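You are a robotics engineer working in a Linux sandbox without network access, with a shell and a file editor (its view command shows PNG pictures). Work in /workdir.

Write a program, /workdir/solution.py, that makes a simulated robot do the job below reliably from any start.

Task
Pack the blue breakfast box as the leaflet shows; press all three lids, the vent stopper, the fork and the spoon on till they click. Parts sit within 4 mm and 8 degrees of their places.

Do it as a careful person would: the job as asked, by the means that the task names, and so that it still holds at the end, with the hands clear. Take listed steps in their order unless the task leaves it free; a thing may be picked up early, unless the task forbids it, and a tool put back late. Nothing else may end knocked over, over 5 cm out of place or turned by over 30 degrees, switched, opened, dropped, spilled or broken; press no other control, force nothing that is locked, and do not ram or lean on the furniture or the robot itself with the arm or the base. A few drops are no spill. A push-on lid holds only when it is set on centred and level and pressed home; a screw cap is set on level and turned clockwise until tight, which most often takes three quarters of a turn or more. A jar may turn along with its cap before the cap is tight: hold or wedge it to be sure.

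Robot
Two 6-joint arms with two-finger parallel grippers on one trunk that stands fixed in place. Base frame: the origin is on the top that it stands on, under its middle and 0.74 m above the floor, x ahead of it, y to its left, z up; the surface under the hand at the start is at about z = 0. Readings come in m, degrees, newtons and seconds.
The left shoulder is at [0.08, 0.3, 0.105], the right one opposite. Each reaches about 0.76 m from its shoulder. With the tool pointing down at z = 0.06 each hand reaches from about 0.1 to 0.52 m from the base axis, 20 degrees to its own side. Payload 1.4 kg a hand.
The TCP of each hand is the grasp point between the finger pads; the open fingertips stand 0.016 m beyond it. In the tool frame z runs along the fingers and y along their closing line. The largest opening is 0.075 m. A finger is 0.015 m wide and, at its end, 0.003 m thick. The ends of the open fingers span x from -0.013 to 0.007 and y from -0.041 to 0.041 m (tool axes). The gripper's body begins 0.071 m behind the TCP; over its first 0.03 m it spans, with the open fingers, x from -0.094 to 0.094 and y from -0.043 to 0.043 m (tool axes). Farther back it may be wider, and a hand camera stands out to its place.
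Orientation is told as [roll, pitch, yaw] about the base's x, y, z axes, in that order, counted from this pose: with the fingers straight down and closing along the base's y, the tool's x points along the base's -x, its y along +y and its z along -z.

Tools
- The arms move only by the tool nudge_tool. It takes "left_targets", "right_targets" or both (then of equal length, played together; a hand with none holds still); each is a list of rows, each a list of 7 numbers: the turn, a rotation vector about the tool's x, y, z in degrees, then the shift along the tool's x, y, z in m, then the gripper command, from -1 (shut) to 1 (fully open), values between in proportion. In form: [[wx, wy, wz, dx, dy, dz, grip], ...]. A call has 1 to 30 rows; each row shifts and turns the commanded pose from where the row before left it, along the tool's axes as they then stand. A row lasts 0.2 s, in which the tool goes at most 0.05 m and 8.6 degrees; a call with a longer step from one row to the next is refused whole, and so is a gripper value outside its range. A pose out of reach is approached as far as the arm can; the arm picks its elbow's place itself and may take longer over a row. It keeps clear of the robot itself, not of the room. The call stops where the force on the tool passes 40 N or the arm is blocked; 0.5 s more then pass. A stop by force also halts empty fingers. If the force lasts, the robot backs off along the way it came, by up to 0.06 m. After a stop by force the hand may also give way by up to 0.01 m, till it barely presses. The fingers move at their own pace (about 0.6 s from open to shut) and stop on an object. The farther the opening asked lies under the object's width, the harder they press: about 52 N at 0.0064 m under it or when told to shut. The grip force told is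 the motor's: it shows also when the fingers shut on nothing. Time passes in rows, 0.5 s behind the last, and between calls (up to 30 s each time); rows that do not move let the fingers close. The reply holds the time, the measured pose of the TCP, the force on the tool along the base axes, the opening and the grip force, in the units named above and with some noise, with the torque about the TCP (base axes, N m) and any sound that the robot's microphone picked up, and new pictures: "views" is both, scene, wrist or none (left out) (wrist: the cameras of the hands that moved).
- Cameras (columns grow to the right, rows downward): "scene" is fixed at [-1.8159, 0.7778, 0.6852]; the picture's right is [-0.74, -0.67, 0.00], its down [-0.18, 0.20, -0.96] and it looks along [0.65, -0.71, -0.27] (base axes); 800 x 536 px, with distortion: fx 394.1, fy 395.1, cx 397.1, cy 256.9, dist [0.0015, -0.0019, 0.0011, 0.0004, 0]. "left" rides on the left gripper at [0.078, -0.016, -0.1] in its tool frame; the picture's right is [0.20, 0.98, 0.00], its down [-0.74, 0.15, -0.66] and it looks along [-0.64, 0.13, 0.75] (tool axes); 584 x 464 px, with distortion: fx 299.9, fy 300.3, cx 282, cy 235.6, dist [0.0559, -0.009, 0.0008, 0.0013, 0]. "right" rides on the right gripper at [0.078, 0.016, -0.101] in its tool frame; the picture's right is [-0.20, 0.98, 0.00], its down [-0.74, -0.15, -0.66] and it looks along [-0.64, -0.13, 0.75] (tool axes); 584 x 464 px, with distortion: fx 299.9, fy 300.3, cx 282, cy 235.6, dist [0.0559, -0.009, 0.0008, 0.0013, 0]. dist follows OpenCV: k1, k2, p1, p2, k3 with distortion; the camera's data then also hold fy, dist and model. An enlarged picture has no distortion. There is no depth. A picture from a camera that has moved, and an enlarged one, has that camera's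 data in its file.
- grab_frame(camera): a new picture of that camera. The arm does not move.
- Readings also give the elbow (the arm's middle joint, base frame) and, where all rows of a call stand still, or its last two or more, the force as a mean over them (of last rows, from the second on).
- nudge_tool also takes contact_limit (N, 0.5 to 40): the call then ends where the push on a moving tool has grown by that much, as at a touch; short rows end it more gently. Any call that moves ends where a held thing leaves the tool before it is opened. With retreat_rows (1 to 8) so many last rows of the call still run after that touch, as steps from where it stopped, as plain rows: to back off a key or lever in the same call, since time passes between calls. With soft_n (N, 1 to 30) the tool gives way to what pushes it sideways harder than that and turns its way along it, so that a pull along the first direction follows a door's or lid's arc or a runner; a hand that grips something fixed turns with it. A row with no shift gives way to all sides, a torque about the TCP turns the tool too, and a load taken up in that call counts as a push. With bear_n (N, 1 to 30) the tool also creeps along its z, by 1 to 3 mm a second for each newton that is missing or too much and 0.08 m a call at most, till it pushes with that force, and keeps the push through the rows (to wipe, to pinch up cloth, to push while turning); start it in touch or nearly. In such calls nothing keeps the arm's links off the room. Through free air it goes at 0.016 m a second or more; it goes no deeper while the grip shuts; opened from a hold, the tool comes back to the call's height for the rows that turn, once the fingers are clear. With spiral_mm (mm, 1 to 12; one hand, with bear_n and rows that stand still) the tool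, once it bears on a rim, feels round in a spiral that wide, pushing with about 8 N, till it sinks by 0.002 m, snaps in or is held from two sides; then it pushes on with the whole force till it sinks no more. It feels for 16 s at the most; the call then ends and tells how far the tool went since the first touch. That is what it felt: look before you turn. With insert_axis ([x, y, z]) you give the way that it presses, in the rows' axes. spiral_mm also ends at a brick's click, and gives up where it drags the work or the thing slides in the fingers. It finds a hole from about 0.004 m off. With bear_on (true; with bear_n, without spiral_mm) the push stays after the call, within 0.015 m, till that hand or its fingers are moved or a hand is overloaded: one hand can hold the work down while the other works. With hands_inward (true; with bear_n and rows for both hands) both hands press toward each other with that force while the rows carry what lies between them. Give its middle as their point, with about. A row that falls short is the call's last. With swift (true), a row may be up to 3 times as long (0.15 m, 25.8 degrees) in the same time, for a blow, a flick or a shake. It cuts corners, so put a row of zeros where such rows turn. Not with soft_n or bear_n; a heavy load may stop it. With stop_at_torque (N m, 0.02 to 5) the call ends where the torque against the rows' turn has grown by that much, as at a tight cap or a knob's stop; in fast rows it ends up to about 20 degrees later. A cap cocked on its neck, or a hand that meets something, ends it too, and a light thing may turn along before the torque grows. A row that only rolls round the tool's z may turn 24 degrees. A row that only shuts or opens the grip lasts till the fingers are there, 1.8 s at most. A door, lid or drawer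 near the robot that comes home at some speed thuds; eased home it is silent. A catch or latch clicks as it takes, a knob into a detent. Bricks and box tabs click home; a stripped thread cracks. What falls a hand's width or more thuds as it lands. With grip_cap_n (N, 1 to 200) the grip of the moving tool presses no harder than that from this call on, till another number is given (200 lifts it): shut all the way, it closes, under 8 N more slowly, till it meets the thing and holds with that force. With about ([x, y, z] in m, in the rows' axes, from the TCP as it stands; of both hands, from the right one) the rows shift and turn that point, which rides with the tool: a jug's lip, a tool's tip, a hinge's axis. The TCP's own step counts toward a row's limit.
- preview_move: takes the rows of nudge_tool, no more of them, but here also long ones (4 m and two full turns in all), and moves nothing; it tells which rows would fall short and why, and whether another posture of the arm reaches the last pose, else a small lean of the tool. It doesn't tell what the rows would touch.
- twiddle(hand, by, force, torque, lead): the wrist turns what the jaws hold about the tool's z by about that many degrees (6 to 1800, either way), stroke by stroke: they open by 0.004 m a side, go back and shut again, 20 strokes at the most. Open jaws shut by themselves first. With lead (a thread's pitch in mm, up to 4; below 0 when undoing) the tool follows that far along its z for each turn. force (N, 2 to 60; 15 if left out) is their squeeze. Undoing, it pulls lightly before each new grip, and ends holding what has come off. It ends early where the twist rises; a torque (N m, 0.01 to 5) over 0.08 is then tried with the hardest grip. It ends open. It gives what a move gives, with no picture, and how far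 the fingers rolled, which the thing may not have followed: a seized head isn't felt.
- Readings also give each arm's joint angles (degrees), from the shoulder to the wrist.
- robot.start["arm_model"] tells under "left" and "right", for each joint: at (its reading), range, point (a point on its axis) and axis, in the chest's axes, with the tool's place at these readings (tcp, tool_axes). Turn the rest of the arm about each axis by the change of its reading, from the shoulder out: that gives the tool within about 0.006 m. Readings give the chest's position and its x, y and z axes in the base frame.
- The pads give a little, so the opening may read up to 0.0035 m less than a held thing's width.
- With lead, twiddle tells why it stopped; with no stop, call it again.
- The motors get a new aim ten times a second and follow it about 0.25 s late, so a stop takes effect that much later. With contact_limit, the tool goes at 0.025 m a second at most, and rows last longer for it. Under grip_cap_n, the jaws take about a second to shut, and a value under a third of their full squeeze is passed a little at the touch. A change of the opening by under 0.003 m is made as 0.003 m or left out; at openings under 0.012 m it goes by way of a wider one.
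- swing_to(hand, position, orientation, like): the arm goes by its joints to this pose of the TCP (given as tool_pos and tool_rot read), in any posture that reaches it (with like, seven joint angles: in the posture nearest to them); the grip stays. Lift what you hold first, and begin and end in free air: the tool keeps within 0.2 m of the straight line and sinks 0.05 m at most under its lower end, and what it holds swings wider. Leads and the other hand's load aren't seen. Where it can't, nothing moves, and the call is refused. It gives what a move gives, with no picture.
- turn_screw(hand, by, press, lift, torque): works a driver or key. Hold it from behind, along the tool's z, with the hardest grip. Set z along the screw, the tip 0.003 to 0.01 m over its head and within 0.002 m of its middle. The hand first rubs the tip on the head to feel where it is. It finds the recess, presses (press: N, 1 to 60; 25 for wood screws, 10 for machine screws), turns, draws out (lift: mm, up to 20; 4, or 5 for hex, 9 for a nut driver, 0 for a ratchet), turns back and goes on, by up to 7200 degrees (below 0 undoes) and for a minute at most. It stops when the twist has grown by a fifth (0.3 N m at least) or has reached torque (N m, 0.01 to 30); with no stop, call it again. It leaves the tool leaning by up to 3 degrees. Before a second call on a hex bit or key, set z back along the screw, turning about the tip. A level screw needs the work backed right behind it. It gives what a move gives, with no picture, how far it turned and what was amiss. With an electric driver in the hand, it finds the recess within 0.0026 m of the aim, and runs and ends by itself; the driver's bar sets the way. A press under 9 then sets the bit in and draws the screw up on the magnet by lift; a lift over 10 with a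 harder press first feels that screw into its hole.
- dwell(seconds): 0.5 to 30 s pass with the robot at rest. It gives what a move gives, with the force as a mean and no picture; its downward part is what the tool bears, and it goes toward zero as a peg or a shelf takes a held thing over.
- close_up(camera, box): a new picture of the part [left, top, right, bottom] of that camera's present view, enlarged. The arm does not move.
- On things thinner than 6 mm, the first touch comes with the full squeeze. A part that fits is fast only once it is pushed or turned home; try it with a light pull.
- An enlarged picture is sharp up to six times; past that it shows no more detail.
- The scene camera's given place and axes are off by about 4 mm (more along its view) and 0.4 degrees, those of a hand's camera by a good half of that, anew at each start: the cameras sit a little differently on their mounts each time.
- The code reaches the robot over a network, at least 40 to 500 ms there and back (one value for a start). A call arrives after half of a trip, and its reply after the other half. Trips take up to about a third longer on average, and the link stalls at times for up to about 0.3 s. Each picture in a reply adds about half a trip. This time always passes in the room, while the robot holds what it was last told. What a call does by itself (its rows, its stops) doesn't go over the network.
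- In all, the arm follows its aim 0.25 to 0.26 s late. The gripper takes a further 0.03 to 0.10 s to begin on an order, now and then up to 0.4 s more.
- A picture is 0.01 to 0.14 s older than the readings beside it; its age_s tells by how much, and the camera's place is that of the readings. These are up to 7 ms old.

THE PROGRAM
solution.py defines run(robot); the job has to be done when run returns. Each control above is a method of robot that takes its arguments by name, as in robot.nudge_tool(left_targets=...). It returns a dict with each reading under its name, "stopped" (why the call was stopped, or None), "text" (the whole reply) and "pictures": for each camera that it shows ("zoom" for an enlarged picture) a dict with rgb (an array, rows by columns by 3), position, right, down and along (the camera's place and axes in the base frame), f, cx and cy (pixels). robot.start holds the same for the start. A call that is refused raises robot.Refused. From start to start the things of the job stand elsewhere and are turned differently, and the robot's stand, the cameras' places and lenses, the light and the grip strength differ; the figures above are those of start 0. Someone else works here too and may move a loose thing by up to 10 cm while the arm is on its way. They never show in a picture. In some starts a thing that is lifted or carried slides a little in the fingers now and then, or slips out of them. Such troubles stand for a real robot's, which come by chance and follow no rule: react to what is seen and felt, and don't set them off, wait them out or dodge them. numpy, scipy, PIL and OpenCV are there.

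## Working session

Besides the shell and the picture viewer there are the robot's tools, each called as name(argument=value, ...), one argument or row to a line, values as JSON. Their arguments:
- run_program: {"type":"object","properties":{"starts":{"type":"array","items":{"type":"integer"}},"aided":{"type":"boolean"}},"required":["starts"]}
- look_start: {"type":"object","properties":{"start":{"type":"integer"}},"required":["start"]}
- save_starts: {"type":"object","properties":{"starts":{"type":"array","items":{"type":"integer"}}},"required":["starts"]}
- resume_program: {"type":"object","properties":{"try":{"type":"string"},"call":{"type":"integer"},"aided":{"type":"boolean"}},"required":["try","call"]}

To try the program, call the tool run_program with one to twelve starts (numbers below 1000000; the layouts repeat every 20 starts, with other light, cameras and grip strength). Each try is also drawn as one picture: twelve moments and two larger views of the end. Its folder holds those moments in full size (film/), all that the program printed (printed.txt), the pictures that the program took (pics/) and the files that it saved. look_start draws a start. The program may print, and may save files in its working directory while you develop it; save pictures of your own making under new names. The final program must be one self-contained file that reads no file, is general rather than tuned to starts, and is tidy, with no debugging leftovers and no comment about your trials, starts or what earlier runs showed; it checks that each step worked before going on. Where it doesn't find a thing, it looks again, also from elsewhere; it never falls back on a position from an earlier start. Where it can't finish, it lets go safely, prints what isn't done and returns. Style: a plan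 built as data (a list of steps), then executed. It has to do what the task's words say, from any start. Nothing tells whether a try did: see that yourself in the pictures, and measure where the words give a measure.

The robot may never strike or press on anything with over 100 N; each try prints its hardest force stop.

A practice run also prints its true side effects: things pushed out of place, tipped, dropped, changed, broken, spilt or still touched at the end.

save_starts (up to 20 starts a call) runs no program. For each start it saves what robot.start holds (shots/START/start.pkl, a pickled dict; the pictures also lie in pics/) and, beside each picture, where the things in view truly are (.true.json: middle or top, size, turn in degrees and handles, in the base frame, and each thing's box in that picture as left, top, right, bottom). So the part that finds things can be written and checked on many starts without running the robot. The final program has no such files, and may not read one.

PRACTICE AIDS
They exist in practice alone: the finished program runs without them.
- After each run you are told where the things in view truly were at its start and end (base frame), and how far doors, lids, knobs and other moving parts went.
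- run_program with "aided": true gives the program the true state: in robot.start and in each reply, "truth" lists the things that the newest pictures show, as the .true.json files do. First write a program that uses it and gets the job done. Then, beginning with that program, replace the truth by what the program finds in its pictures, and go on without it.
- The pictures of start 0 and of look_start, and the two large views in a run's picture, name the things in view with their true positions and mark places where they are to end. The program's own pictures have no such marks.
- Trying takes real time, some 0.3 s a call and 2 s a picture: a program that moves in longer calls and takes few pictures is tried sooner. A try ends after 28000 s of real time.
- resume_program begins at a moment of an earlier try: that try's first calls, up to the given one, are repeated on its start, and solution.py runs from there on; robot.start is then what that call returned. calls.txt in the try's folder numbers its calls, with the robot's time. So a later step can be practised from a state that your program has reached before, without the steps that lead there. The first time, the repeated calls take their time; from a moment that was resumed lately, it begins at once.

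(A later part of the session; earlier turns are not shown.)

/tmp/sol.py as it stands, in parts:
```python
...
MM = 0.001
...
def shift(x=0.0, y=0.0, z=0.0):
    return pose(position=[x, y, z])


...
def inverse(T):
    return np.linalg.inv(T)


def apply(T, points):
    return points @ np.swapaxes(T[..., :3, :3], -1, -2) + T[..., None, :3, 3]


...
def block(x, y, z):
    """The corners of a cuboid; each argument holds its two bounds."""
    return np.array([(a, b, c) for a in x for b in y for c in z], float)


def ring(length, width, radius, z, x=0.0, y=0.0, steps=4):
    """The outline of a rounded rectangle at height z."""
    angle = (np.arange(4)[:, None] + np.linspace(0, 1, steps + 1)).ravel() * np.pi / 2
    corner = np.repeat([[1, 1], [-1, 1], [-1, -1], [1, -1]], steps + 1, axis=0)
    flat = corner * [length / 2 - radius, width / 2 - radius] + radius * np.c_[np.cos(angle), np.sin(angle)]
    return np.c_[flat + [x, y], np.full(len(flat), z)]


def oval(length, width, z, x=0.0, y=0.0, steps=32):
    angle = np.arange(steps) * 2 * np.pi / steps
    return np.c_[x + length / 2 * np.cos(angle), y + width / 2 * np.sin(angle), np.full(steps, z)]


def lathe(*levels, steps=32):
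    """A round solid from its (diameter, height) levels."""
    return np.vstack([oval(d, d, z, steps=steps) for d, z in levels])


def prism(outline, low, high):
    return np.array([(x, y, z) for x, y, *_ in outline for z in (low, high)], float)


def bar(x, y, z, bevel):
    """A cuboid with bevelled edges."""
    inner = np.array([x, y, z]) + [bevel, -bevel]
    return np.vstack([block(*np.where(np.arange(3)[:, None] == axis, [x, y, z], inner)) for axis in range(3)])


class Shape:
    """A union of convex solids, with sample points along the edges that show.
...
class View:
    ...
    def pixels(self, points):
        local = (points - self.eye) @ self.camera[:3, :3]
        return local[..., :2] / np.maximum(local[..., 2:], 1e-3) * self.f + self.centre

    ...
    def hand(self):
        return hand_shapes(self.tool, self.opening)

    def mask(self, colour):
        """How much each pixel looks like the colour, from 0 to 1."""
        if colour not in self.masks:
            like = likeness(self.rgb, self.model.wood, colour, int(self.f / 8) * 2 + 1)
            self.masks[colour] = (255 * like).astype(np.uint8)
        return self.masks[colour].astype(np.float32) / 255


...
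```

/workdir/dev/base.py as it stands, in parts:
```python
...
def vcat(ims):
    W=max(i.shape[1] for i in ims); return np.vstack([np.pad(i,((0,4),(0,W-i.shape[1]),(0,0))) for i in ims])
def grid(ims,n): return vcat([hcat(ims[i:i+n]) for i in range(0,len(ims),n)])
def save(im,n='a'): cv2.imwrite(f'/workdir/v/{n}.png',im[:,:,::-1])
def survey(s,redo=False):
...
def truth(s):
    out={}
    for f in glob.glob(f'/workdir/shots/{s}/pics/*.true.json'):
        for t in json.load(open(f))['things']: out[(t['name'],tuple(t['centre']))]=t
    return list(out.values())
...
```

```bash
cd /workdir; cat src/f_calib.py; cat dev/base.py dev/build.py dev/rec.py dev/mot.py; cat solution.py
```

```text
# --------------------------------------------------------------- calibration

def grain(view):
    """Features of the wood: their places on the table, their rays and their descriptors."""
    size, step = 720, 1 * MM
    corner = view.eye[:2] + 0.12 * view.camera[:2, 2] - size * step / 2
    to_rays = inverse(view.camera)[:3] @ [[step, 0, corner[0]], [0, step, corner[1]], [0, 0, 0], [0, 0, 1]]
    to_pixels = np.array([[view.f, 0, view.centre[0]], [0, view.f, view.centre[1]], [0, 0, 1]]) @ to_rays
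    wood = cv2.erode(is_wood(cv2.GaussianBlur(view.rgb, (0, 0), 2)).astype(np.float32), np.ones((5, 5)))
    grey, wood = (cv2.warpPerspective(image, to_pixels, (size, size), flags=cv2.INTER_CUBIC | cv2.WARP_INVERSE_MAP)
                  for image in (np.log(view.rgb.sum(2, dtype=np.float32) + 10), wood))
    rows, columns = np.ogrid[:size, :size]
    wood = ((wood > 0.9) & (to_rays[2, 0] * columns + to_rays[2, 1] * rows + to_rays[2, 2] > 0.05)).astype(np.float32)
    grey -= cv2.GaussianBlur(grey * wood, (0, 0), 8) / (cv2.GaussianBlur(wood, (0, 0), 8) + 1e-4)
    keys, descriptors = cv2.SIFT_create(1200, contrastThreshold=0.01, edgeThreshold=14).detectAndCompute(
        np.clip(128 + 700 * grey * wood, 0, 255).astype(np.uint8), cv2.erode(wood, np.ones((7, 7))).astype(np.uint8))
    spots = np.array([k.pt for k in keys]).reshape(-1, 2)
    rays = np.c_[spots, np.ones(len(spots))] @ to_rays.T
    return spots * step + corner, rays / rays[:, 2:], descriptors


def common_grain(views):
    """Spots of the table seen twice: the numbers of the two views and the two rays."""
    features, matcher, pairs = [grain(view) for view in views], cv2.BFMatcher(), []
    for (i, first), (j, second) in combinations(enumerate(features), 2):
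        near = cdist(first[0], second[0]) < 0.08
        if near.sum() < 100:
            continue
        best = matcher.knnMatch(first[2], second[2], k=2, mask=near.astype(np.uint8))
        both = np.array([(m[0].queryIdx, m[0].trainIdx) for m in best
                         if len(m) == 2 and m[0].distance < 0.8 * m[1].distance])
        if len(both) >= 16:
            agree = cv2.findHomography(first[0][both[:, 0]], second[0][both[:, 1]], cv2.RANSAC, 1.2 * MM)[1]
            both = both[agree.ravel() > 0]
        if len(both) >= 16:
            pairs += [(i, j, first[1][a], second[1][b]) for a, b in both[::1 + len(both) // 40]]
    return [np.array(column) for column in zip(*pairs)]


def mount_by_fingers(views):
    """The mount's error as the open fingertips show it, and the root of its weight."""
    view = copy(views[0])
    view.rgb, view.masks = np.mean([v.rgb for v in views], axis=0).astype(np.uint8), {}
    tips = Guess(FINGERTIPS, 'dark', view.tool, Model.DOUBT[12:18], view.camera)
    fit([view], [tips], reach=7 * MM, hand=False)
    mount = inverse(tips.pose) @ view.camera
    weight = np.linalg.inv(tips.covariance) - np.diag(tips.doubt ** -2 * 0.999)
    return twist(inverse(view.model.told_mount) @ mount), np.linalg.cholesky(weight).T * (tips.match > 0.3)


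def calibrate(sets):
    """Fits each arm's model to its set of views, so that all agree on the table's grain."""
    views, models = sum(sets, []), [own[0].model for own in sets]
    for model, own in zip(models, sets):
        colours = np.vstack([v.rgb[::4, ::4].reshape(-1, 3) for v in own])
        model.wood = np.median(colours[is_wood(colours)], axis=0)
    fingers = [mount_by_fingers(own) for own in sets]
    first, second, first_rays, second_rays = common_grain(views) or [np.zeros(0, int)] * 2 + [np.zeros((0, 3))] * 2
    count = len(models) * len(Model.USUAL)

    def cameras(x):
        for model, errors in zip(models, x[:count].reshape(len(models), -1)):
            model.set(Model.USUAL + Model.DOUBT * errors)
        T = np.concatenate([m.tool(np.array([v.q for v in own])) @ m.mount for m, own in zip(models, sets)])
        own = x[count:].reshape(-1, 6) * doubt(0.08, 0.1, 0.4, 0.4)
        T[:, :3, :3] = Rotation.from_rotvec(own[:, :3]).as_matrix() @ T[:, :3, :3]
        T[:, :3, 3] += own[:, 3:]
        return T

    def misses(x):
        T = cameras(x)
        ways = np.einsum('nij,nj->ni', T[first, :3, :3], first_rays)
        spots = T[first, :3, 3] - ways * T[first, 2, 3:] / ways[:, 2:]
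        seen = np.einsum('nji,nj->ni', T[second, :3, :3], spots - T[second, :3, 3])
        miss = (seen / seen[:, 2:] - second_rays)[:, :2].ravel() / 0.0015
        mounts = [root @ (m.errors[12:18] - mount) for m, (mount, root) in zip(models, fingers)]
        return np.concatenate([miss / (1 + miss ** 2 / 4) ** 0.33, x, *mounts])

    x = least_squares(misses, np.zeros(count + 6 * len(views)), max_nfev=30, ftol=1e-4).x
    for view, camera in zip(views, cameras(x)):
        view.place(camera)
    return np.bincount(np.r_[first, second], minlength=len(views))
import os; os.environ['OMP_NUM_THREADS']=os.environ['OPENBLAS_NUM_THREADS']='1'
import sys,pickle,time,glob,json
import numpy as np,cv2
cv2.setNumThreads(1)
import build,rec; S=build.load()
from sol import *
np.set_printoptions(precision=2,suppress=True,linewidth=200)
SURV=(0,1,2,3,4,5,6,8,9,10,13,15); HANDS=('left','right'); U6=np.r_[[DEG]*3,[MM]*3]
def hcat(ims):
    H=max(i.shape[0] for i in ims); return np.hstack([np.pad(i,((0,H-i.shape[0]),(0,4),(0,0))) for i in ims])
def vcat(ims):
    W=max(i.shape[1] for i in ims); return np.vstack([np.pad(i,((0,4),(0,W-i.shape[1]),(0,0))) for i in ims])
def grid(ims,n): return vcat([hcat(ims[i:i+n]) for i in range(0,len(ims),n)])
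def save(im,n='a'): cv2.imwrite(f'/workdir/v/{n}.png',im[:,:,::-1])
def survey(s,redo=False):
    run=f'/workdir/runs/008_start{s}'; st,calls=rec.load(run); M={h:Model(st,h) for h in HANDS}
    V=[View(M[k['camera']],rec.withrgb(r)['pictures']['zoom'],0.075) for n,k,r in calls if n=='close_up']
    if redo or not os.path.exists(run+'/cal.pkl'):
        t=time.time(); cnt=calibrate([V[:8],V[8:]]); print(s,cnt,'%.1fs'%(time.time()-t))
        pickle.dump(([(m.errors,m.wood) for m in M.values()],[v.camera for v in V]),open(run+'/cal.pkl','wb'))
    E,C=pickle.load(open(run+'/cal.pkl','rb'))
    for m,(e,w) in zip(M.values(),E): m.set(e); m.wood=w
    for v,c in zip(V,C): v.place(c)
    return M,V
def truth(s):
    out={}
    for f in glob.glob(f'/workdir/shots/{s}/pics/*.true.json'):
        for t in json.load(open(f))['things']: out[(t['name'],tuple(t['centre']))]=t
    return list(out.values())
def draw(view,items,k=1,crop=None,screens=()):
    im=view.rgb; x0=y0=0
    if crop is not None:
        p=view.pixels(crop); x0,y0=np.clip(p.min(0)-8,0,view.size-10).astype(int); x1,y1=np.clip(p.max(0)+8,10,view.size).astype(int); im=im[y0:max(y1,y0+9),x0:max(x1,x0+9)]
        if k>20: k=k/max(im.shape[:2])
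    im=cv2.resize(im,None,fx=k,fy=k,interpolation=cv2.INTER_CUBIC)
    for sh,T in items:
        i,o,outer=sh.edges(apply(inverse(T),view.eye)[0]); P=apply(T,sh.points[i]); ok=view.shows(P,list(screens))
        for p,u in zip((view.pixels(P[ok])-[x0,y0]+0.5)*k-0.5,outer[ok]): cv2.circle(im,(int(p[0]*8),int(p[1]*8)),7,(0,255,255) if u else (255,0,255),-1,cv2.LINE_AA,3)
    return im
import glob
def source(): return ''.join(open(f).read() for f in sorted(glob.glob('/workdir/src/*.py')))
def load():
    import types,sys
    m=types.ModuleType('sol'); sys.modules['sol']=m; open('/tmp/sol.py','w').write(source()); exec(compile(source(),'/tmp/sol.py','exec'),m.__dict__); return m
"""Records the robot's replies so that a try can be replayed offline."""
import pickle,glob,cv2,numpy as np
def strip(r):
    r=dict(r); r['pictures']={c:{k:v for k,v in p.items() if k!='rgb'} for c,p in r.get('pictures',{}).items()}; return r
class Rec:
    def __init__(s,robot):
        s._r=robot; s.Refused=robot.Refused; s.start=robot.start; s.f=open('calls.pkl','wb'); pickle.dump(strip(robot.start),s.f); s.n=0; s.npic=0
    def __getattr__(s,name):
        def call(**k):
            s.n+=1
            try: r=getattr(s._r,name)(**k)
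            except s.Refused as e:
                pickle.dump((name,k,str(e)),s.f); s.f.flush(); raise
            if r.get('pictures'): s.npic+=1
            pickle.dump((name,k,strip(r)),s.f); s.f.flush(); return r
        return call
def load(run):
    out=[]
    with open(run+'/calls.pkl','rb') as f:
        try:
            while True: out.append(pickle.load(f))
        except (EOFError,pickle.UnpicklingError): pass
    files=sorted(glob.glob(run+'/pics/*_zoom.png'),key=lambda f:int(f.split('/')[-1].split('_')[0])); i=0
    for name,k,r in out[1:]:
        if isinstance(r,dict) and 'zoom' in r['pictures']:
            r['pictures']['zoom']['file']=files[i] if i<len(files) else None; i+=1
    return out[0],out[1:]
def withrgb(r):
    r=dict(r); r['pictures']={c:dict(p,rgb=cv2.imread(p['file'])[:,:,::-1].copy()) for c,p in r['pictures'].items()}; return r
class End(BaseException): pass
class Replay:
    class Refused(Exception): pass
    def __init__(s,run,stop=None):
        s.start,s.calls=load(run); s.n=0; s.npic=0; s.stop=stop
    def __getattr__(s,name):
        def call(**k):
            if s.n>=len(s.calls) or (s.stop and s.n>=s.stop): raise End()
            nm,kk,r=s.calls[s.n]; s.n+=1
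            if nm!=name: raise End(f'call {s.n}: {name} but recorded {nm}')
            if isinstance(r,str): raise s.Refused(r)
            if r.get('pictures'): s.npic+=1
            return withrgb(r)
        return call
from kin import *
import pickle
class Bot:
    def __init__(s,robot):
        s.r=robot; s.last=robot.start; s.kin={h:Kin(robot.start,h) for h in('left','right')}
        s.cmd={h:read_pose(robot.start,h) for h in s.kin}; s.grip={h:1.0 for h in s.kin}; s.log=[]
        s.mount={}
        for h in s.kin:
            p=robot.start['pictures'][h]; U,_,V=np.linalg.svd(np.c_[p['right'],p['down'],p['along']])
            s.mount[h]=inv(s.cmd[h])@pose(U@V,p['position'])
    def T(s,h): return read_pose(s.last,h)
    def rows(s,h,poses,**k):
        rows=[];C=s.cmd[h]
        for P in poses:
            D=inv(C)@P; w=np.degrees(logr(D[:3,:3]))
            n=max(1,int(np.ceil(max(np.linalg.norm(w)/8,np.linalg.norm(D[:3,3])/0.045))))
            prev=np.eye(4)
            for i in range(1,n+1):
                cur=pose(rotv(np.radians(w)*i/n),D[:3,3]*i/n); d=inv(prev)@cur; prev=cur
                rows.append([*np.degrees(logr(d[:3,:3])),*d[:3,3],s.grip[h]])
            C=P
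        rows=[[float(x) for x in r] for r in rows]
        for i in range(0,len(rows),30):
            s.last=s.r.nudge_tool(**{h+'_targets':rows[i:i+30]},**k)
            if s.last['stopped']:
                print('stopped',s.last['stopped']); s.cmd[h]=s.T(h); return False
        s.cmd[h]=C
        return True
    def go(s,h,T):
        k=s.kin[h]; q0=joints(s.last,h); q,ok=k.ik(T,q0)
        if not ok: q,ok=k.ik(T)
        if not ok: print('no ik',h,T[:3,3]); return False
        n=int(np.abs(q-q0).max()/0.08)+1
        P=[k.fk(q0+(q-q0)*i/n) for i in range(1,n+1)]; P[-1]=T
        return s.rows(h,P+[T])
    def snap(s,h,tag,box=None):
        r=s.r.grab_frame(camera=h) if box is None else s.r.close_up(camera=h,box=[int(x) for x in box])
        p=r['pictures'][h if box is None else 'zoom']
        s.log.append(dict(tag=tag,h=h,pic=p,read={k:v for k,v in s.last.items() if k not in('pictures','text')},truth=r.get('truth')))
        return p
    def save(s):
        pickle.dump(dict(log=s.log,start=s.r.start),open('log.pkl','wb'))
    def aim(s,h,target,R,dist):
        "tool pose with orientation R whose camera sees target at pixel (282,130) from dist"
        M=s.mount[h]; d=np.array([0,-0.35,1.]);d/=np.linalg.norm(d)
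        pc=M@np.r_[d*dist,1]
        return pose(R,np.array(target)-R@pc[:3])
import sys; sys.path.insert(0,'/workdir/dev')
from mot import *
import build,rec; S=build.load()
SURVEY=[(8,16,83,79,-33,97),(7,-33,125,79,-36,90),(-30,-24,127,75,-36,87),(-86,-48,129,73,-40,91),(-25,-45,127,69,36,-98),(-14,6,80,79,39,-93),(22,-6,87,80,36,-85),(108,-47,128,66,36,-100)]
def run(robot):
    robot=rec.Rec(robot); b=Bot(robot)
    for h,s in(('left',1),('right',-1)):
        c=S.Chain(robot.start,h); q0=c.solve(b.T(h))
        for q in SURVEY:
            q=np.radians(q)*[s,1,1,1,s,s]; n=int(np.abs(q-q0).max()/0.1)+1
            P=c.forward(np.linspace(q0,q,n+1)[1:]); b.rows(h,list(P)); q0=q
            e=np.linalg.norm(b.T(h)[:3,3]-P[-1][:3,3])
            if e>0.004: print(h,np.degrees(q),e,b.last['text'][:300])
            robot.close_up(camera=h,box=[0,0,584,464])
```

View /workdir/start0/pics/000_scene.png

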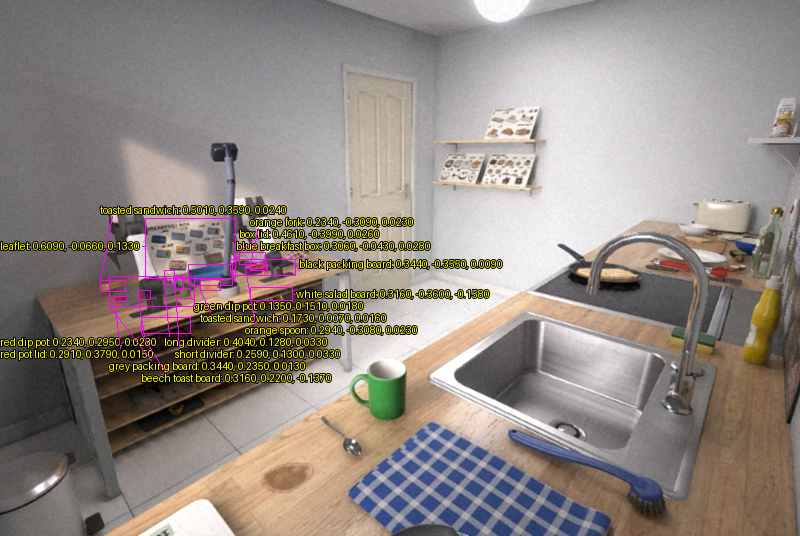

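```bash
cd /workdir; cat dev/d1.py dev/d2.py dev/dim.py | head -150; python -c "
import sys; sys.path.insert(0,'dev')
from base import *
for t in truth(2): print(t)
"; ls v; ls runs
```

```text
from dim import *
def box(L,W,r,wall,h,taper):
    inner=ring(L-2*wall,W-2*wall,r-wall,h); outer=np.vstack([ring(L,W,r,h),ring(L-2*taper,W-2*taper,r,0)])
    return Shape([outer],loops=[inner],spacing=4)
def run(make,p0,sig,colour,name,d,extra=[],dyaw=0,reach=10*MM,skip=()):
    data=[(near(V,tpose(s,name)),tpose(s,name,dyaw),d) for s,V in SV.items() if s not in skip and any(t['name']==name for t in truth(s))]
    if extra: data.append(([*extra],shift(0.016,0,0)@tpose(7,name,dyaw),d))
    p,G,VV=dimfit(make,p0,sig,colour,data,6,reach)
    for g,(V,T,_) in zip(G,data): print('   ',np.r_[rotvec(g.pose@inverse(T)),(g.pose-T)[:3,3]]/U6,'%.2f'%g.match,len(V))
    return G,VV
d=doubt(0.2,3,8,1)
if __name__=='__main__':
    run(box,[192,124,7,2.5,56,0.01],[1,1,2,1,0.3,1],'blue','blue breakfast box',d)
    def pot(D,Db,h,wall): return Shape([lathe((Db-1.5,0),(Db,0.8),(D,h))],loops=[oval(D-2*wall,D-2*wall,h)])
    ims=[]
    G,VV=run(pot,[42,42,36,2],[1,1,.5,1],'red','red dip pot',d,[A[11]]); ims.append(draw(VV[-1][0],[(G[-1].shape,G[-1].pose)]))
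    def cap(D,h,r): return Shape([lathe((D,0),(D,h-r),(D-0.6*r,h-0.3*r),(D-2*r,h))])
    G,VV=run(cap,[48,10.5,1],[1,.5,.5],'green','green pot lid',d,[A[12],A[8],A[10]]); ims.append(draw(VV[-1][0],[(G[-1].shape,G[-1].pose)]))
    def stopper(D,h,r,plug): return Shape([lathe((D,plug),(D,h-r),(D-0.6*r,h-0.3*r),(D-2*r,h)),lathe((8,0),(8,plug))],spacing=2)
    G,VV=run(stopper,[18,17,2,5],[1,.5,.5,2],'orange','orange vent stopper',d,[B[8]]); ims.append(draw(VV[-1][0],[(G[-1].shape,G[-1].pose)]))
    def lid(L,W,r,h,Lb,Wb): return Shape([np.vstack([ring(L,W,r,h),ring(Lb,Wb,r,0)])],spacing=4)
    G,VV=run(lid,[198,130,10,10,199,131],[2,2,2,2,2,2],'pale','box lid',d,[B[6],A[17],A[19],A[15],A[16]]); ims+=[draw(VV[-1][i],[(G[-1].shape,G[-1].pose)]) for i in (0,1,2)]
    pickle.dump((G[-1].pose,[v.camera for v in VV[-1]]),open('/tmp/lid.pkl','wb'))
    save(grid(ims,3))
from d1 import *
def fork(x0,w,h,lo,hi,fx,fw,tx,tw):
    return Shape([bar((x0,20),(-w/2,w/2),(0,h),0.8),prism([(19,5),(19,-5),(fx,fw),(fx,-fw),(tx,tw),(tx,-tw)],lo,hi)],smooth=True,spacing=2.5,keep=lambda a,b:min(a[0],b[0])<60)
def spoon(x0,w,h,hi,ex,el,ew,lo):
    return Shape([bar((x0,20),(-w/2,w/2),(0,h),0.8),np.vstack([oval(el,ew,hi,ex),oval(el,ew,hi-1.5,ex),oval(el*.6,ew*.6,lo,ex)])],smooth=True,spacing=2.5)
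ims=[]
def show(G,VV,n,k=400):
    g=G[-1]
    for v in VV[-1][:n]: ims.append(draw(v,[(g.shape,g.pose)],k,apply(g.pose,g.shape.corners),v.hand()))
d=doubt(0.3,3,8,1)
show(*run(fork,[-68.5,12,9,2,7.5,35,12,68.5,11],[.5,1,.3,2,2,2,1,.01,1],'orange','orange fork',d,[A[18],A[19]]),2,600)
show(*run(spoon,[-68.5,12,9,8,44,49,31,2],[.5,1,.3,2,1,1,1,2],'orange','orange spoon',d,[A[18]]),1,600)
def long(L,t,h,c,gap,rib,out,top):
    plate=np.array([(x,y*s,z) for x in(-t/2,t/2) for s in(1,-1) for y,z in((L/2-c,0),(L/2,c),(L/2,h-c),(L/2-c,h))])
    return Shape([plate]+[block((0,out),sorted((s*gap,s*(gap+rib))),(0,top)) for s in(1,-1)],[plate])
def short(L,t,h,c):
    return Shape([np.array([(y*s,x,z) for x in(-t/2,t/2) for s in(1,-1) for y,z in((L/2-c,0),(L/2,c),(L/2,h-c),(L/2-c,h))])])
import d1
G,VV=run(long,[116,3,46,1.5,2,2.5,5.5,45],[1,.3,.5,1,.01,.01,.01,.01],'cream','long divider',d,[A[8],A[9]],reach=8*MM); show(G,VV,2,600); T=G[-1].pose; v=VV[-1][0]
r1=rectify(v,T,(5.5,0,0),(0,1,0),(0,0,-1),(-15,15),(-52,3),8,5); r2=rectify(v,T,(1.5,0,0),(0,1,0),(0,0,-1),(-62,62),(-52,3),6,5); r3=rectify(VV[-1][1],T,(0,0,44),(1,0,0),(0,1,0),(-12,12),(-20,20),10,2)
show(*run(short,[70,3,46,1.5],[1,.3,.5,1],'cream','short divider',d,[A[10]],reach=8*MM),1,600)
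def toast(L,W,h,r): return Shape([np.vstack([ring(L,W,r,1.5,steps=2),ring(L,W,r,h-1.5,steps=2),ring(L-3,W-3,r-1,0,steps=2),ring(L-3,W-3,r-1,h,steps=2)])],smooth=True)
data=[]
for s,V in SV.items():
    for t in truth(s):
        if 'sandw' in t['name'] and t['tilt']<2: T=shift(*t['centre'][:2],t['foot_top_z'][0])@spin(2,t['yaw']*DEG); data.append((near(V,T),T,doubt(1,5,8,1)))
p,G,VV=dimfit(toast,[97,44,31,5],[1,1,1,2],'toast',data,6,10*MM); print([round(g.match,2) for g in G])
save(vcat([grid(ims,3),hcat([r1,r2,r3]+[draw(V[0],[(g.shape,g.pose)],280,apply(g.pose,g.shape.corners)) for g,V in list(zip(G,VV))[:3] if V])]))
from s7 import *
from scipy.spatial import cKDTree
def dimfit(make,p0,sig,colour,data,iters=4,reach=5*MM):
    "data: list of (views, pose, doubt)"
    p=np.array(p0,float); sig=np.array(sig,float); G=[]
    for V,T,d in data:
        g=Guess(make(*p),colour,T,d); fit(V,[g],reach=reach); G.append(g)
    data=[([copy(v) for v in V],T,d) for V,T,d in data]; home=[[v.camera for v in V] for V,_,_ in data]
    for it in range(iters):
        sh=make(*p); dp=[]
        for k in range(len(p)):
            q=p.copy(); q[k]+=0.02; s2=make(*q); i=cKDTree(np.c_[s2.points,np.abs(s2.tangents)*0.003]).query(np.c_[sh.points,np.abs(sh.tangents)*0.003])[1]; d=(s2.points[i]-sh.points)/0.02
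            d-=sh.tangents*(d*sh.tangents).sum(1)[:,None]; d[norm(d)>3*MM]=0; dp.append(d)
        tree=cKDTree(sh.points); H=np.diag(sig**-2); b=(np.array(p0)-p)/sig**2; back=[]; tot=[]
        for g,(V,T,d),hm in zip(G,data,home):
            g.shape=sh; n=len(p)+6+6*len(V); Hh=np.zeros((n,n)); bb=np.zeros(n); o=g.pose[:3,3]; F=shift(*o)
            pr=np.r_[d,np.tile(doubt(0.1,0.1,0.7,0.7),len(V))]**-2; Hh[len(p):,len(p):]=np.diag(pr)
            bb[len(p):]=-pr*np.concatenate([twist(inverse(F)@a@inverse(c)@F) for a,c in zip([g.pose]+[v.camera for v in V],[T]+hm)])
            for j,v in enumerate(V):
                t=trace(v,g,v.hand(),(1.5 if it<2 else 1)*MM)
                if not t: continue
                L,pl,ln,fo,prec,_=t; idx=tree.query(L)[1]; X=apply(g.pose,L); pl=pl@v.camera[:3,:3].T; miss=(pl*(X-v.eye)).sum(1); J=np.zeros((len(L),n))
                for k in range(len(p)): J[:,k]=((dp[k][idx]@g.pose[:3,:3].T)*pl).sum(1)
                J[:,len(p):len(p)+6]=np.c_[np.cross(X-o,pl),pl]; J[:,len(p)+6+6*j:len(p)+12+6*j]=-J[:,len(p):len(p)+6]
                w=fo*ln/(8*MM)/(prec**2+miss**2); Hh+=J.T@(w[:,None]*J); bb-=J.T@(w*miss); tot.append(np.abs(miss[fo>0.5]))
            m=len(p); A=np.linalg.inv(Hh[m:,m:]); H+=Hh[:m,:m]-Hh[:m,m:]@A@Hh[m:,:m]; b+=bb[:m]-Hh[:m,m:]@A@bb[m:]; back.append((A,Hh[m:,:m],bb[m:],F))
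        st=np.linalg.solve(H,b); p+=st
        for g,(V,_,_),(A,C,bb,F) in zip(G,data,back):
            x=(A@(bb-C@st)).reshape(-1,6); g.pose=F@untwist(x[0])@inverse(F)@g.pose
            for v,y in zip(V,x[1:]): v.place(F@untwist(y)@inverse(F)@v.camera)
    print(make.__name__,dict(zip(make.__code__.co_varnames,p.round(2).tolist())),'sd',np.sqrt(np.diag(np.linalg.inv(H))),'med miss %.2f'%(np.median(np.concatenate(tot))/MM))
    return p,G,[d[0] for d in data]
def tpose(s,name,dyaw=0,z=None):
    t=[t for t in truth(s) if t['name']==name][0]; return shift(*t['centre'][:2],t['foot_top_z'][0] if z is None else z)@spin(2,(t['yaw']+dyaw)*DEG)
def near(V,T,dist=0.48,n=6):
    p=T[:3,3][None]+[0,0,0.02]; return sorted([v for v in V if v.shows(p,v.hand())[0] and norm(v.eye-p[0])<dist],key=lambda v:norm(v.eye-p[0])/v.f)[:n]
SV={s:survey(s)[1] for s in (0,2,5,9,15)}
A,B=views('006'),views('007')
{'name': 'blue breakfast box', 'centre': [0.327, -0.044, 0.028], 'size': [0.192, 0.124, 0.056], 'yaw': -98.0, 'tilt': 0, 'foot_top_z': [0.0, 0.056]}
{'name': 'long divider', 'centre': [0.404, 0.128, 0.033], 'size': [0.007, 0.116, 0.046], 'yaw': -90.0, 'tilt': 0, 'foot_top_z': [0.01, 0.056], 'box': [-24, -7, 64, 182]}
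{'name': 'short divider', 'centre': [0.259, 0.13, 0.033], 'size': [0.07, 0.003, 0.046], 'yaw': 0.0, 'tilt': 0, 'foot_top_z': [0.01, 0.056]}
{'name': 'green dip pot', 'centre': [0.151, 0.164, 0.018], 'size': [0.042, 0.042, 0.036], 'yaw': 115.0, 'tilt': 0, 'foot_top_z': [0.0, 0.036]}
{'name': 'red dip pot', 'centre': [0.234, 0.295, 0.028], 'size': [0.042, 0.042, 0.036], 'yaw': -90.0, 'tilt': 0, 'foot_top_z': [0.01, 0.046]}
{'name': 'toasted sandwich', 'centre': [0.34, 0.293, 0.026], 'size': [0.098, 0.044, 0.031], 'yaw': 19.0, 'tilt': 0, 'foot_top_z': [0.01, 0.041], 'box': [258, -1, 345, 122]}
{'name': 'toasted sandwich', 'centre': [0.181, 0.005, 0.016], 'size': [0.098, 0.044, 0.031], 'yaw': -160.0, 'tilt': 0, 'foot_top_z': [0.0, 0.031]}
{'name': 'red pot lid', 'centre': [0.332, 0.384, 0.015], 'size': [0.048, 0.048, 0.01], 'yaw': -77.0, 'tilt': 0, 'foot_top_z': [0.01, 0.021], 'box': [402, -5, 498, 85]}
{'name': 'box lid', 'centre': [0.381, -0.314, 0.026], 'size': [0.199, 0.131, 0.031], 'yaw': -94.0, 'tilt': 0, 'foot_top_z': [0.01, 0.041]}
{'name': 'orange fork', 'centre': [0.212, -0.285, 0.023], 'size': [0.137, 0.024, 0.009], 'yaw': -94.0, 'tilt': 0, 'foot_top_z': [0.018, 0.027]}
{'name': 'orange spoon', 'centre': [0.272, -0.289, 0.023], 'size': [0.137, 0.031, 0.009], 'yaw': -94.0, 'tilt': 0, 'foot_top_z': [0.018, 0.027]}
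{'name': 'grey packing board', 'centre': [0.344, 0.235, 0.013], 'size': [0.3, 0.3, 0.026], 'yaw': -90.0, 'tilt': 0, 'foot_top_z': [0.0, 0.026], 'box': [-24, -7, 431, 227]}
{'name': 'black packing board', 'centre': [0.319, -0.339, 0.009], 'size': [0.3, 0.3, 0.018], 'yaw': -94.0, 'tilt': 0, 'foot_top_z': [0.0, 0.018]}
{'name': 'leaflet', 'centre': [0.6, -0.051, 0.133], 'size': [0.42, 0.193, 0.265], 'yaw': -90.0, 'tilt': 0, 'foot_top_z': [0.0, 0.265], 'box': [-25, 175, 125, 480]}
{'name': 'napkin', 'centre': [0.326, -0.62, 0.024], 'corners': [[0.217, -0.645, 0.006], [0.367, -0.716, 0.008], [0.412, -0.59, 0.01], [0.207, -0.533, 0.003]], 'top_z': 0.079, 'own_corners': [[0.333, -0.635, 0.001], [0.389, -0.701, 0.005], [0.402, -0.629, 0.031], [0.207, -0.533, 0.003]], 'lies_open': 0.23}
a.png
b.png
m.png
002_start1
003_start7
004_start7
005_start12
005_start7
006_start7
007_start7
008_start0
008_start1
008_start10
008_start13
008_start15
008_start2
008_start3
008_start4
008_start5
008_start6
008_start8
008_start9
```

```bash
cd /workdir/dev; cat > /tmp/a.py <<'E'
from base import *
M,V=survey(3)
save(grid([cv2.resize(v.rgb[:340],None,fx=0.8,fy=0.8,interpolation=cv2.INTER_AREA) for v in V],4))
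E
PYTHONPATH=. python /tmp/a.py
```

```text
Traceback (most recent call last):
  File "/tmp/a.py", line 1, in <module>
    from base import *
  File "/workdir/dev/base.py", line 3, in <module>
    import numpy as np,cv2
ModuleNotFoundError: No module named 'cv2'
```

View /workdir/v/a.png

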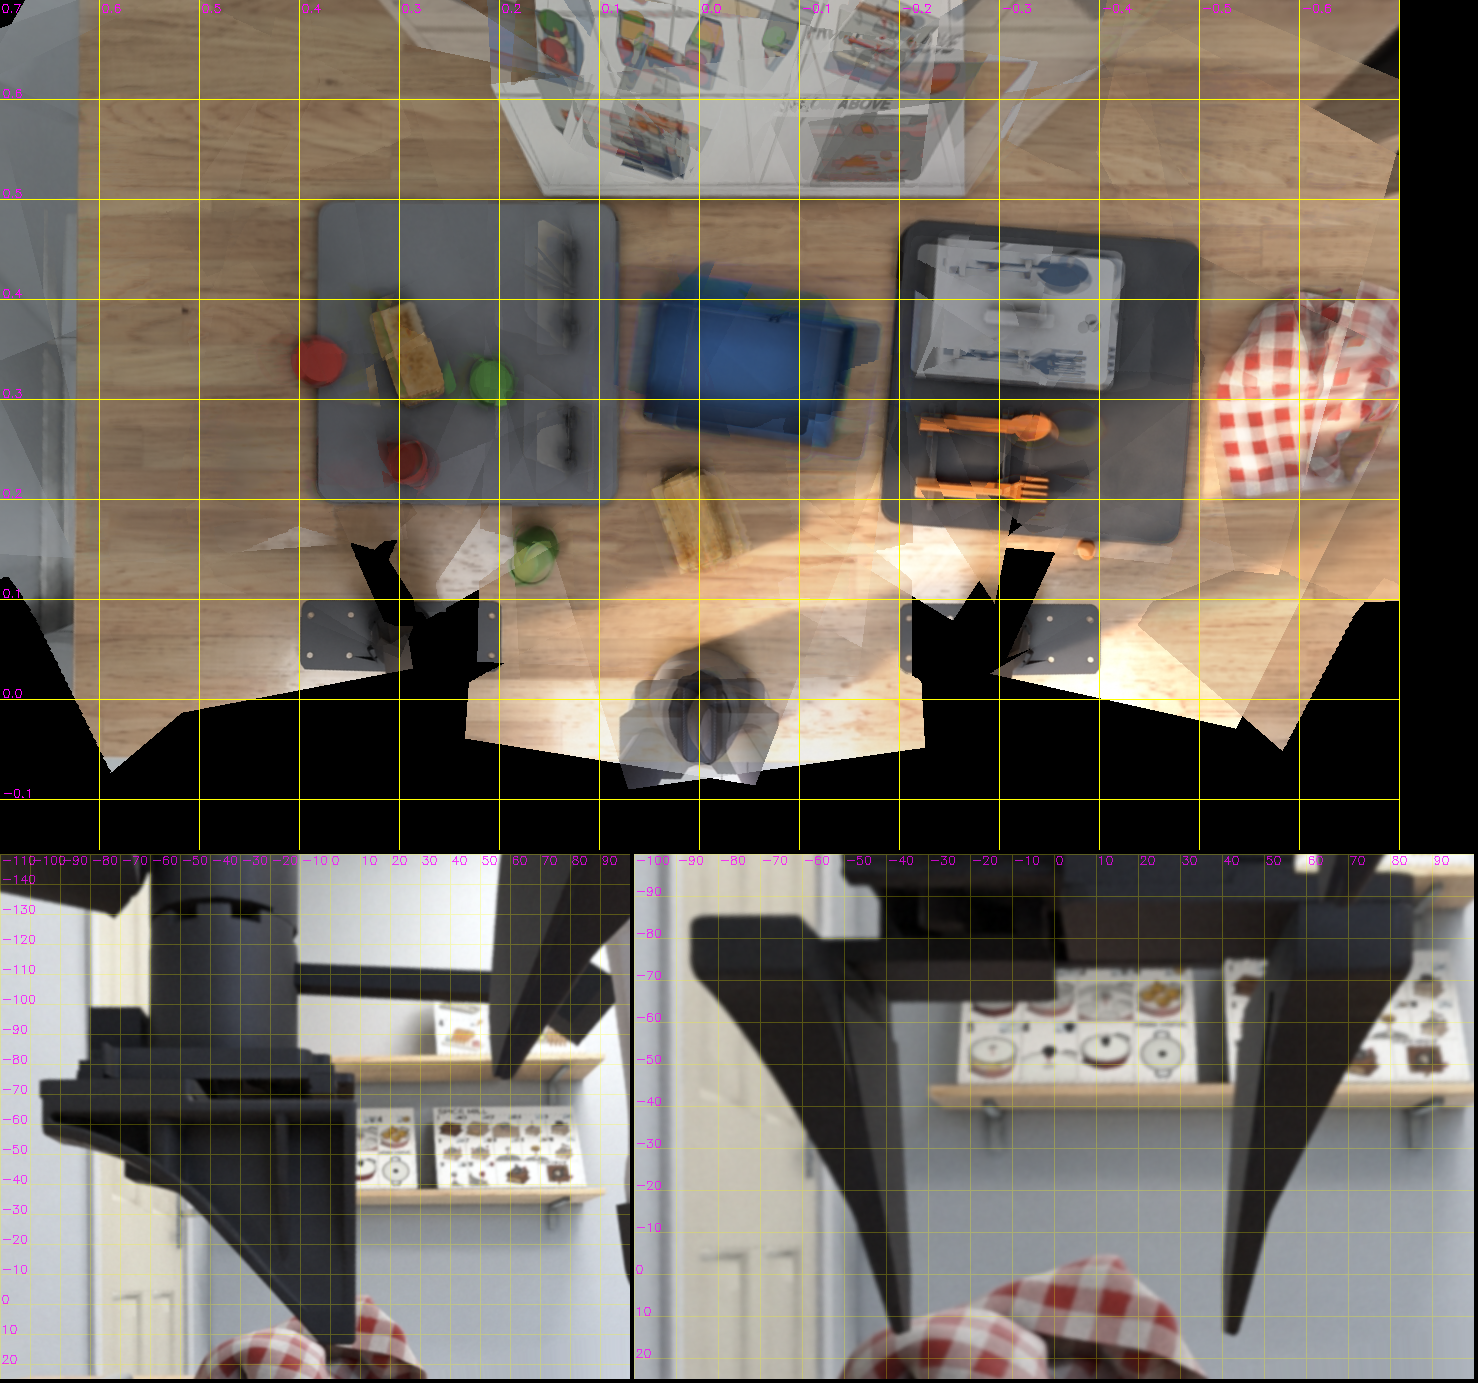

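```bash
cd /workdir/dev; cat > /workdir/py <<'E'
#!/bin/bash
cd /workdir/dev; PYTHONPATH=$PYTHONPATH:/workdir/dev exec python "$@"
E
chmod +x /workdir/py; /workdir/py /tmp/a.py
```

```text
(no output)
```

View /workdir/v/a.png

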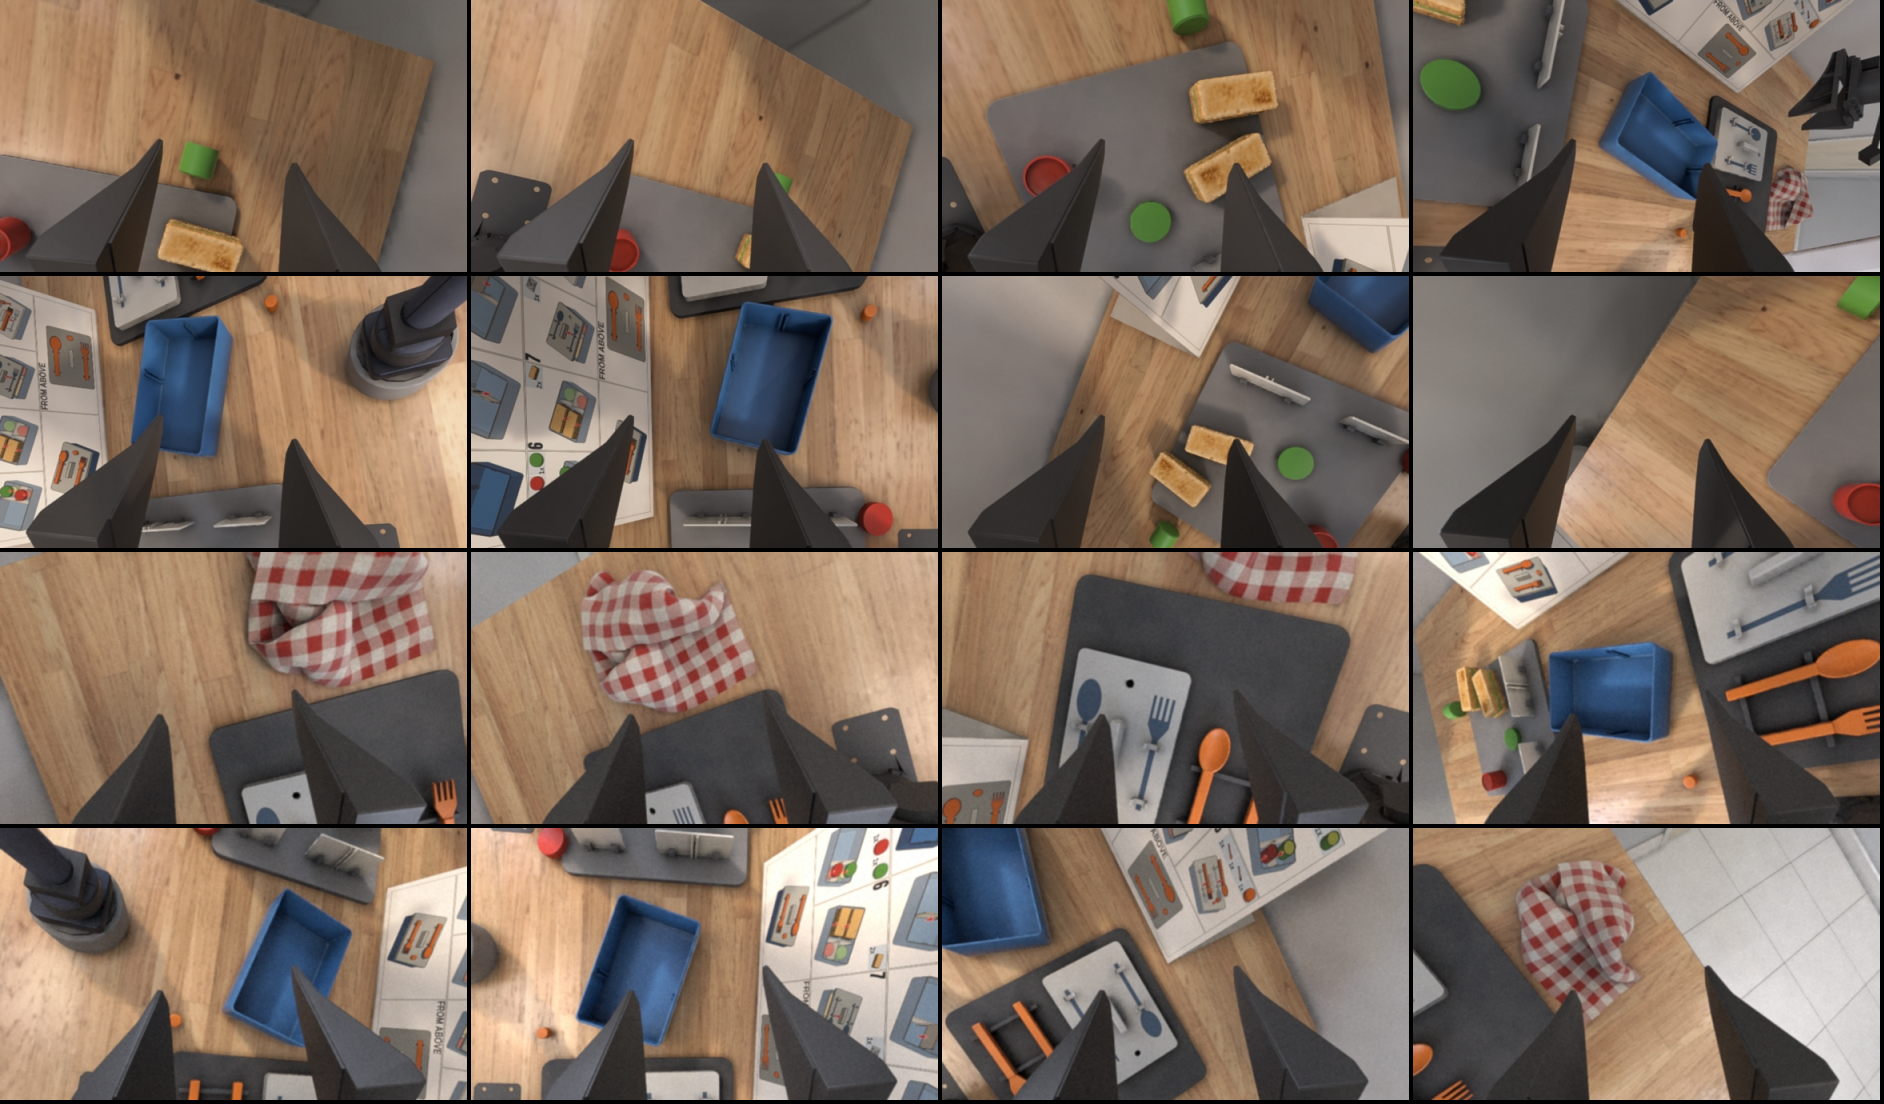

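```bash
cd /workdir; cat > src/d_parts.py <<'E'


def slab(length, width, radius, low, high, steps=4):
    return prism(ring(length, width, radius, 0, steps=steps), low, high)


def plate(length):
    """A divider's plate, with its chamfered corners."""
    side = ((length / 2 - 2, 0), (length / 2, 2), (length / 2, 43.6), (length / 2 - 2, 45.6))
    return np.array([(x, sign * y, z) for x in (-1.5, 1.5) for sign in (1, -1) for y, z in side])


def mirrored(*solids):
    """The solids and their mirror images in y."""
    return [np.array(solid, float) * [1, side, 1] for solid in solids for side in (1, -1)]


def cuts(*levels):
    """A finger's solids from its (z, back, thickness) levels."""
    faces = [block((back, 7), (0, thickness), [z]) for z, back, thickness in levels]
    return [np.vstack(pair) for pair in zip(faces, faces[1:])]


FINGER = cuts((16, -6, 3), (-15, -33, 8.5), (-38, -54, 20), (-44, -76, 24), (-60, -98, 36), (-85, -98, 45))
FINGERS = [Shape([solid * [1, side, 1] for solid in FINGER]) for side in (1, -1)]
PALM = Shape([block((-85, 10), (-60, 60), (-100, -65))], spacing=8)
BRACKET = Shape([block((-70, 98), (-43, 43), (-135, -82))], spacing=10)
TIP = np.vstack([block((-5.6, 5.55), (37.5, 40.25), [14.75]), block((-27.6, 5.8), (37.6, 44.5), [-10.25])])
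FINGERTIPS = Shape(mirrored(TIP), spacing=1.0, keep=lambda a, b: max(a[2], b[2]) > 0)


def hand_shapes(tool, opening):
    return [(FINGERS[0], tool @ shift(y=opening / 2)), (FINGERS[1], tool @ shift(y=-opening / 2)), (PALM, tool)]


BOX = Shape([block((-93, 93), (-59, 59), (0, 2.6)), block((93.2, 95.6), (-56, 56), (0, 56)),
             block((-95.6, -93.2), (-56, 56), (0, 56)), block((89.5, 94), (-5.5, 5.5), (0, 52)),
             *mirrored(block((-90, 90), (59.2, 61.6), (0, 56)), block((14.5, 25.5), (55.5, 60), (0, 52)),
                       *(prism([(88 * s, 59.2), (90 * s, 61.6), (95.6 * s, 56), (93.2 * s, 54)], 0, 56) for s in (1, -1)))],
            outline=[slab(191.2, 123.2, 8, 0, 56)], loops=[ring(186.4, 118.4, 5.6, 56)], spacing=4,
            keep=lambda a, b: min(a[2], b[2]) > 50)
LONG_DIVIDER = Shape([plate(116), *mirrored(block((0, 5.5), (2, 5), (0, 45)))], outline=[plate(116)])
SHORT_DIVIDER = Shape([plate(70)])
POT = Shape([lathe((40.5, 0), (41.8, 0.8), (42.4, 35.8))], loops=[oval(38, 38, 35.8)])
POT_LID = Shape([lathe((48.3, 0), (48.3, 9.5), (47.8, 10.1), (46.8, 10.3))])
SANDWICH = Shape([np.vstack([slab(96.8, 43.3, 5, 1.5, 29.5, 2), slab(93.8, 40.3, 4, 0, 31, 2)])], smooth=True)
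FORK_PRINT = np.array([(-68.5, -3.3), (19, -3.3), (35.2, -12.2), (42, -12.2), (42, 12.2), (35.2, 12.2), (19, 3.3), (-68.5, 3.3)])
LID_PLATE = slab(199.1, 131.3, 8.5, 0, 11.1)
BOX_LID = Shape([LID_PLATE, bar((-30, 30), (-6, 6), (10, 31), 1),
                 *mirrored(*(block((x - 3, x + 3), (33.7, 52.3), (11, 22)) for x in (-57, 12)))], outline=[LID_PLATE],
                loops=[oval(48.8, 29.6, 11.1, 43.9, 43), np.c_[FORK_PRINT - [0, 43], [11.1] * 8], oval(8.8, 8.8, 11.1, 74, steps=12)])
STOPPER = Shape([lathe((18.4, 5), (18.4, 15), (17.2, 16.4), (14.4, 17)), lathe((8, 0), (8, 5), steps=12)], spacing=1.5)
STEM = bar((-68.5, 20), (-6, 6), (0, 9), 0.8)
FORK = Shape([STEM, prism(np.vstack(mirrored([(19, 5, 0), (35.5, 12.2, 0), (68.5, 11, 0)])), 2.5, 6.5)],
             smooth=True, spacing=2.5, keep=lambda a, b: min(a[0], b[0]) < 60)
SPOON = Shape([STEM, np.vstack([oval(48.5, 30, 8.5, 44), oval(48.5, 30, 7, 44), oval(29, 18, 2, 44)])], smooth=True, spacing=2.5)
BOARD = Shape([slab(300, 300, 15, 0, 10)], spacing=8, smooth=True)
LEAFLET = Shape([np.vstack([block((-96.5, 96.5), (-210, 210), [0]), block((35, 42), (-210, 210), [265])])], spacing=10)
E
cat >> src/e_view.py <<'E'


# ------------------------------------------------------------- finding parts

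CELL = 3 * MM
CORNER, CELLS = np.array([-0.09, -0.75]), (270, 500)


def plan_map(views, colour, z):
    """How well the views agree that the colour is at height z, for each cell of the table."""
    total, weights = np.zeros((2, *CELLS[::-1]), np.float32)
    rows, columns = np.ogrid[:CELLS[1], :CELLS[0]]
    for view in views:
        to_rays = inverse(view.camera)[:3] @ [[CELL, 0, CORNER[0]], [0, CELL, CORNER[1]], [0, 0, z], [0, 0, 1]]
        to_pixels = np.array([[view.f, 0, view.centre[0]], [0, view.f, view.centre[1]], [0, 0, 1]]) @ to_rays
        free = np.ones(view.size[::-1], np.float32)
        for shape, T in view.hand():
            for solid in shape.solids:
                cv2.fillConvexPoly(free, cv2.convexHull(view.pixels(apply(T, solid)).astype(np.int32)), 0)
        like, free = (cv2.warpPerspective(image, to_pixels, CELLS, flags=cv2.INTER_LINEAR | cv2.WARP_INVERSE_MAP)
                      for image in (cv2.blur(view.mask(colour), (3, 3)), cv2.erode(free, np.ones((7, 7)))))
        depth = to_rays[2, 0] * columns + to_rays[2, 1] * rows + to_rays[2, 2]
        away = np.hypot(columns * CELL + CORNER[0] - view.eye[0], rows * CELL + CORNER[1] - view.eye[1])
        weight = free * (depth > 0.02) / (1 + (away / 0.3) ** 4)
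        total += like * weight
        weights += weight
    return total / (weights + 0.05)
E
cat > /tmp/a.py <<'E'
from base import *
import sol
ims=[]
for s in (3,6,13):
    M,V=survey(s)
    for c,z in (('cream',0.052),('pale',0.02),('dark',0.01),('red',0.02)):
        m=plan_map(V,c,z); ims.append(np.repeat((m.T[::-1,::-1]*255).astype(np.uint8)[...,None],3,2))
v=V[5]; im=v.rgb.copy()
for sh,T in v.hand():
    for so in sh.solids: cv2.polylines(im,[cv2.convexHull(v.pixels(apply(T,so)).astype(np.int32))],True,(0,255,0))
save(vcat([grid(ims,4),im]))
E
./py /tmp/a.py
```

```text
(no output)
```

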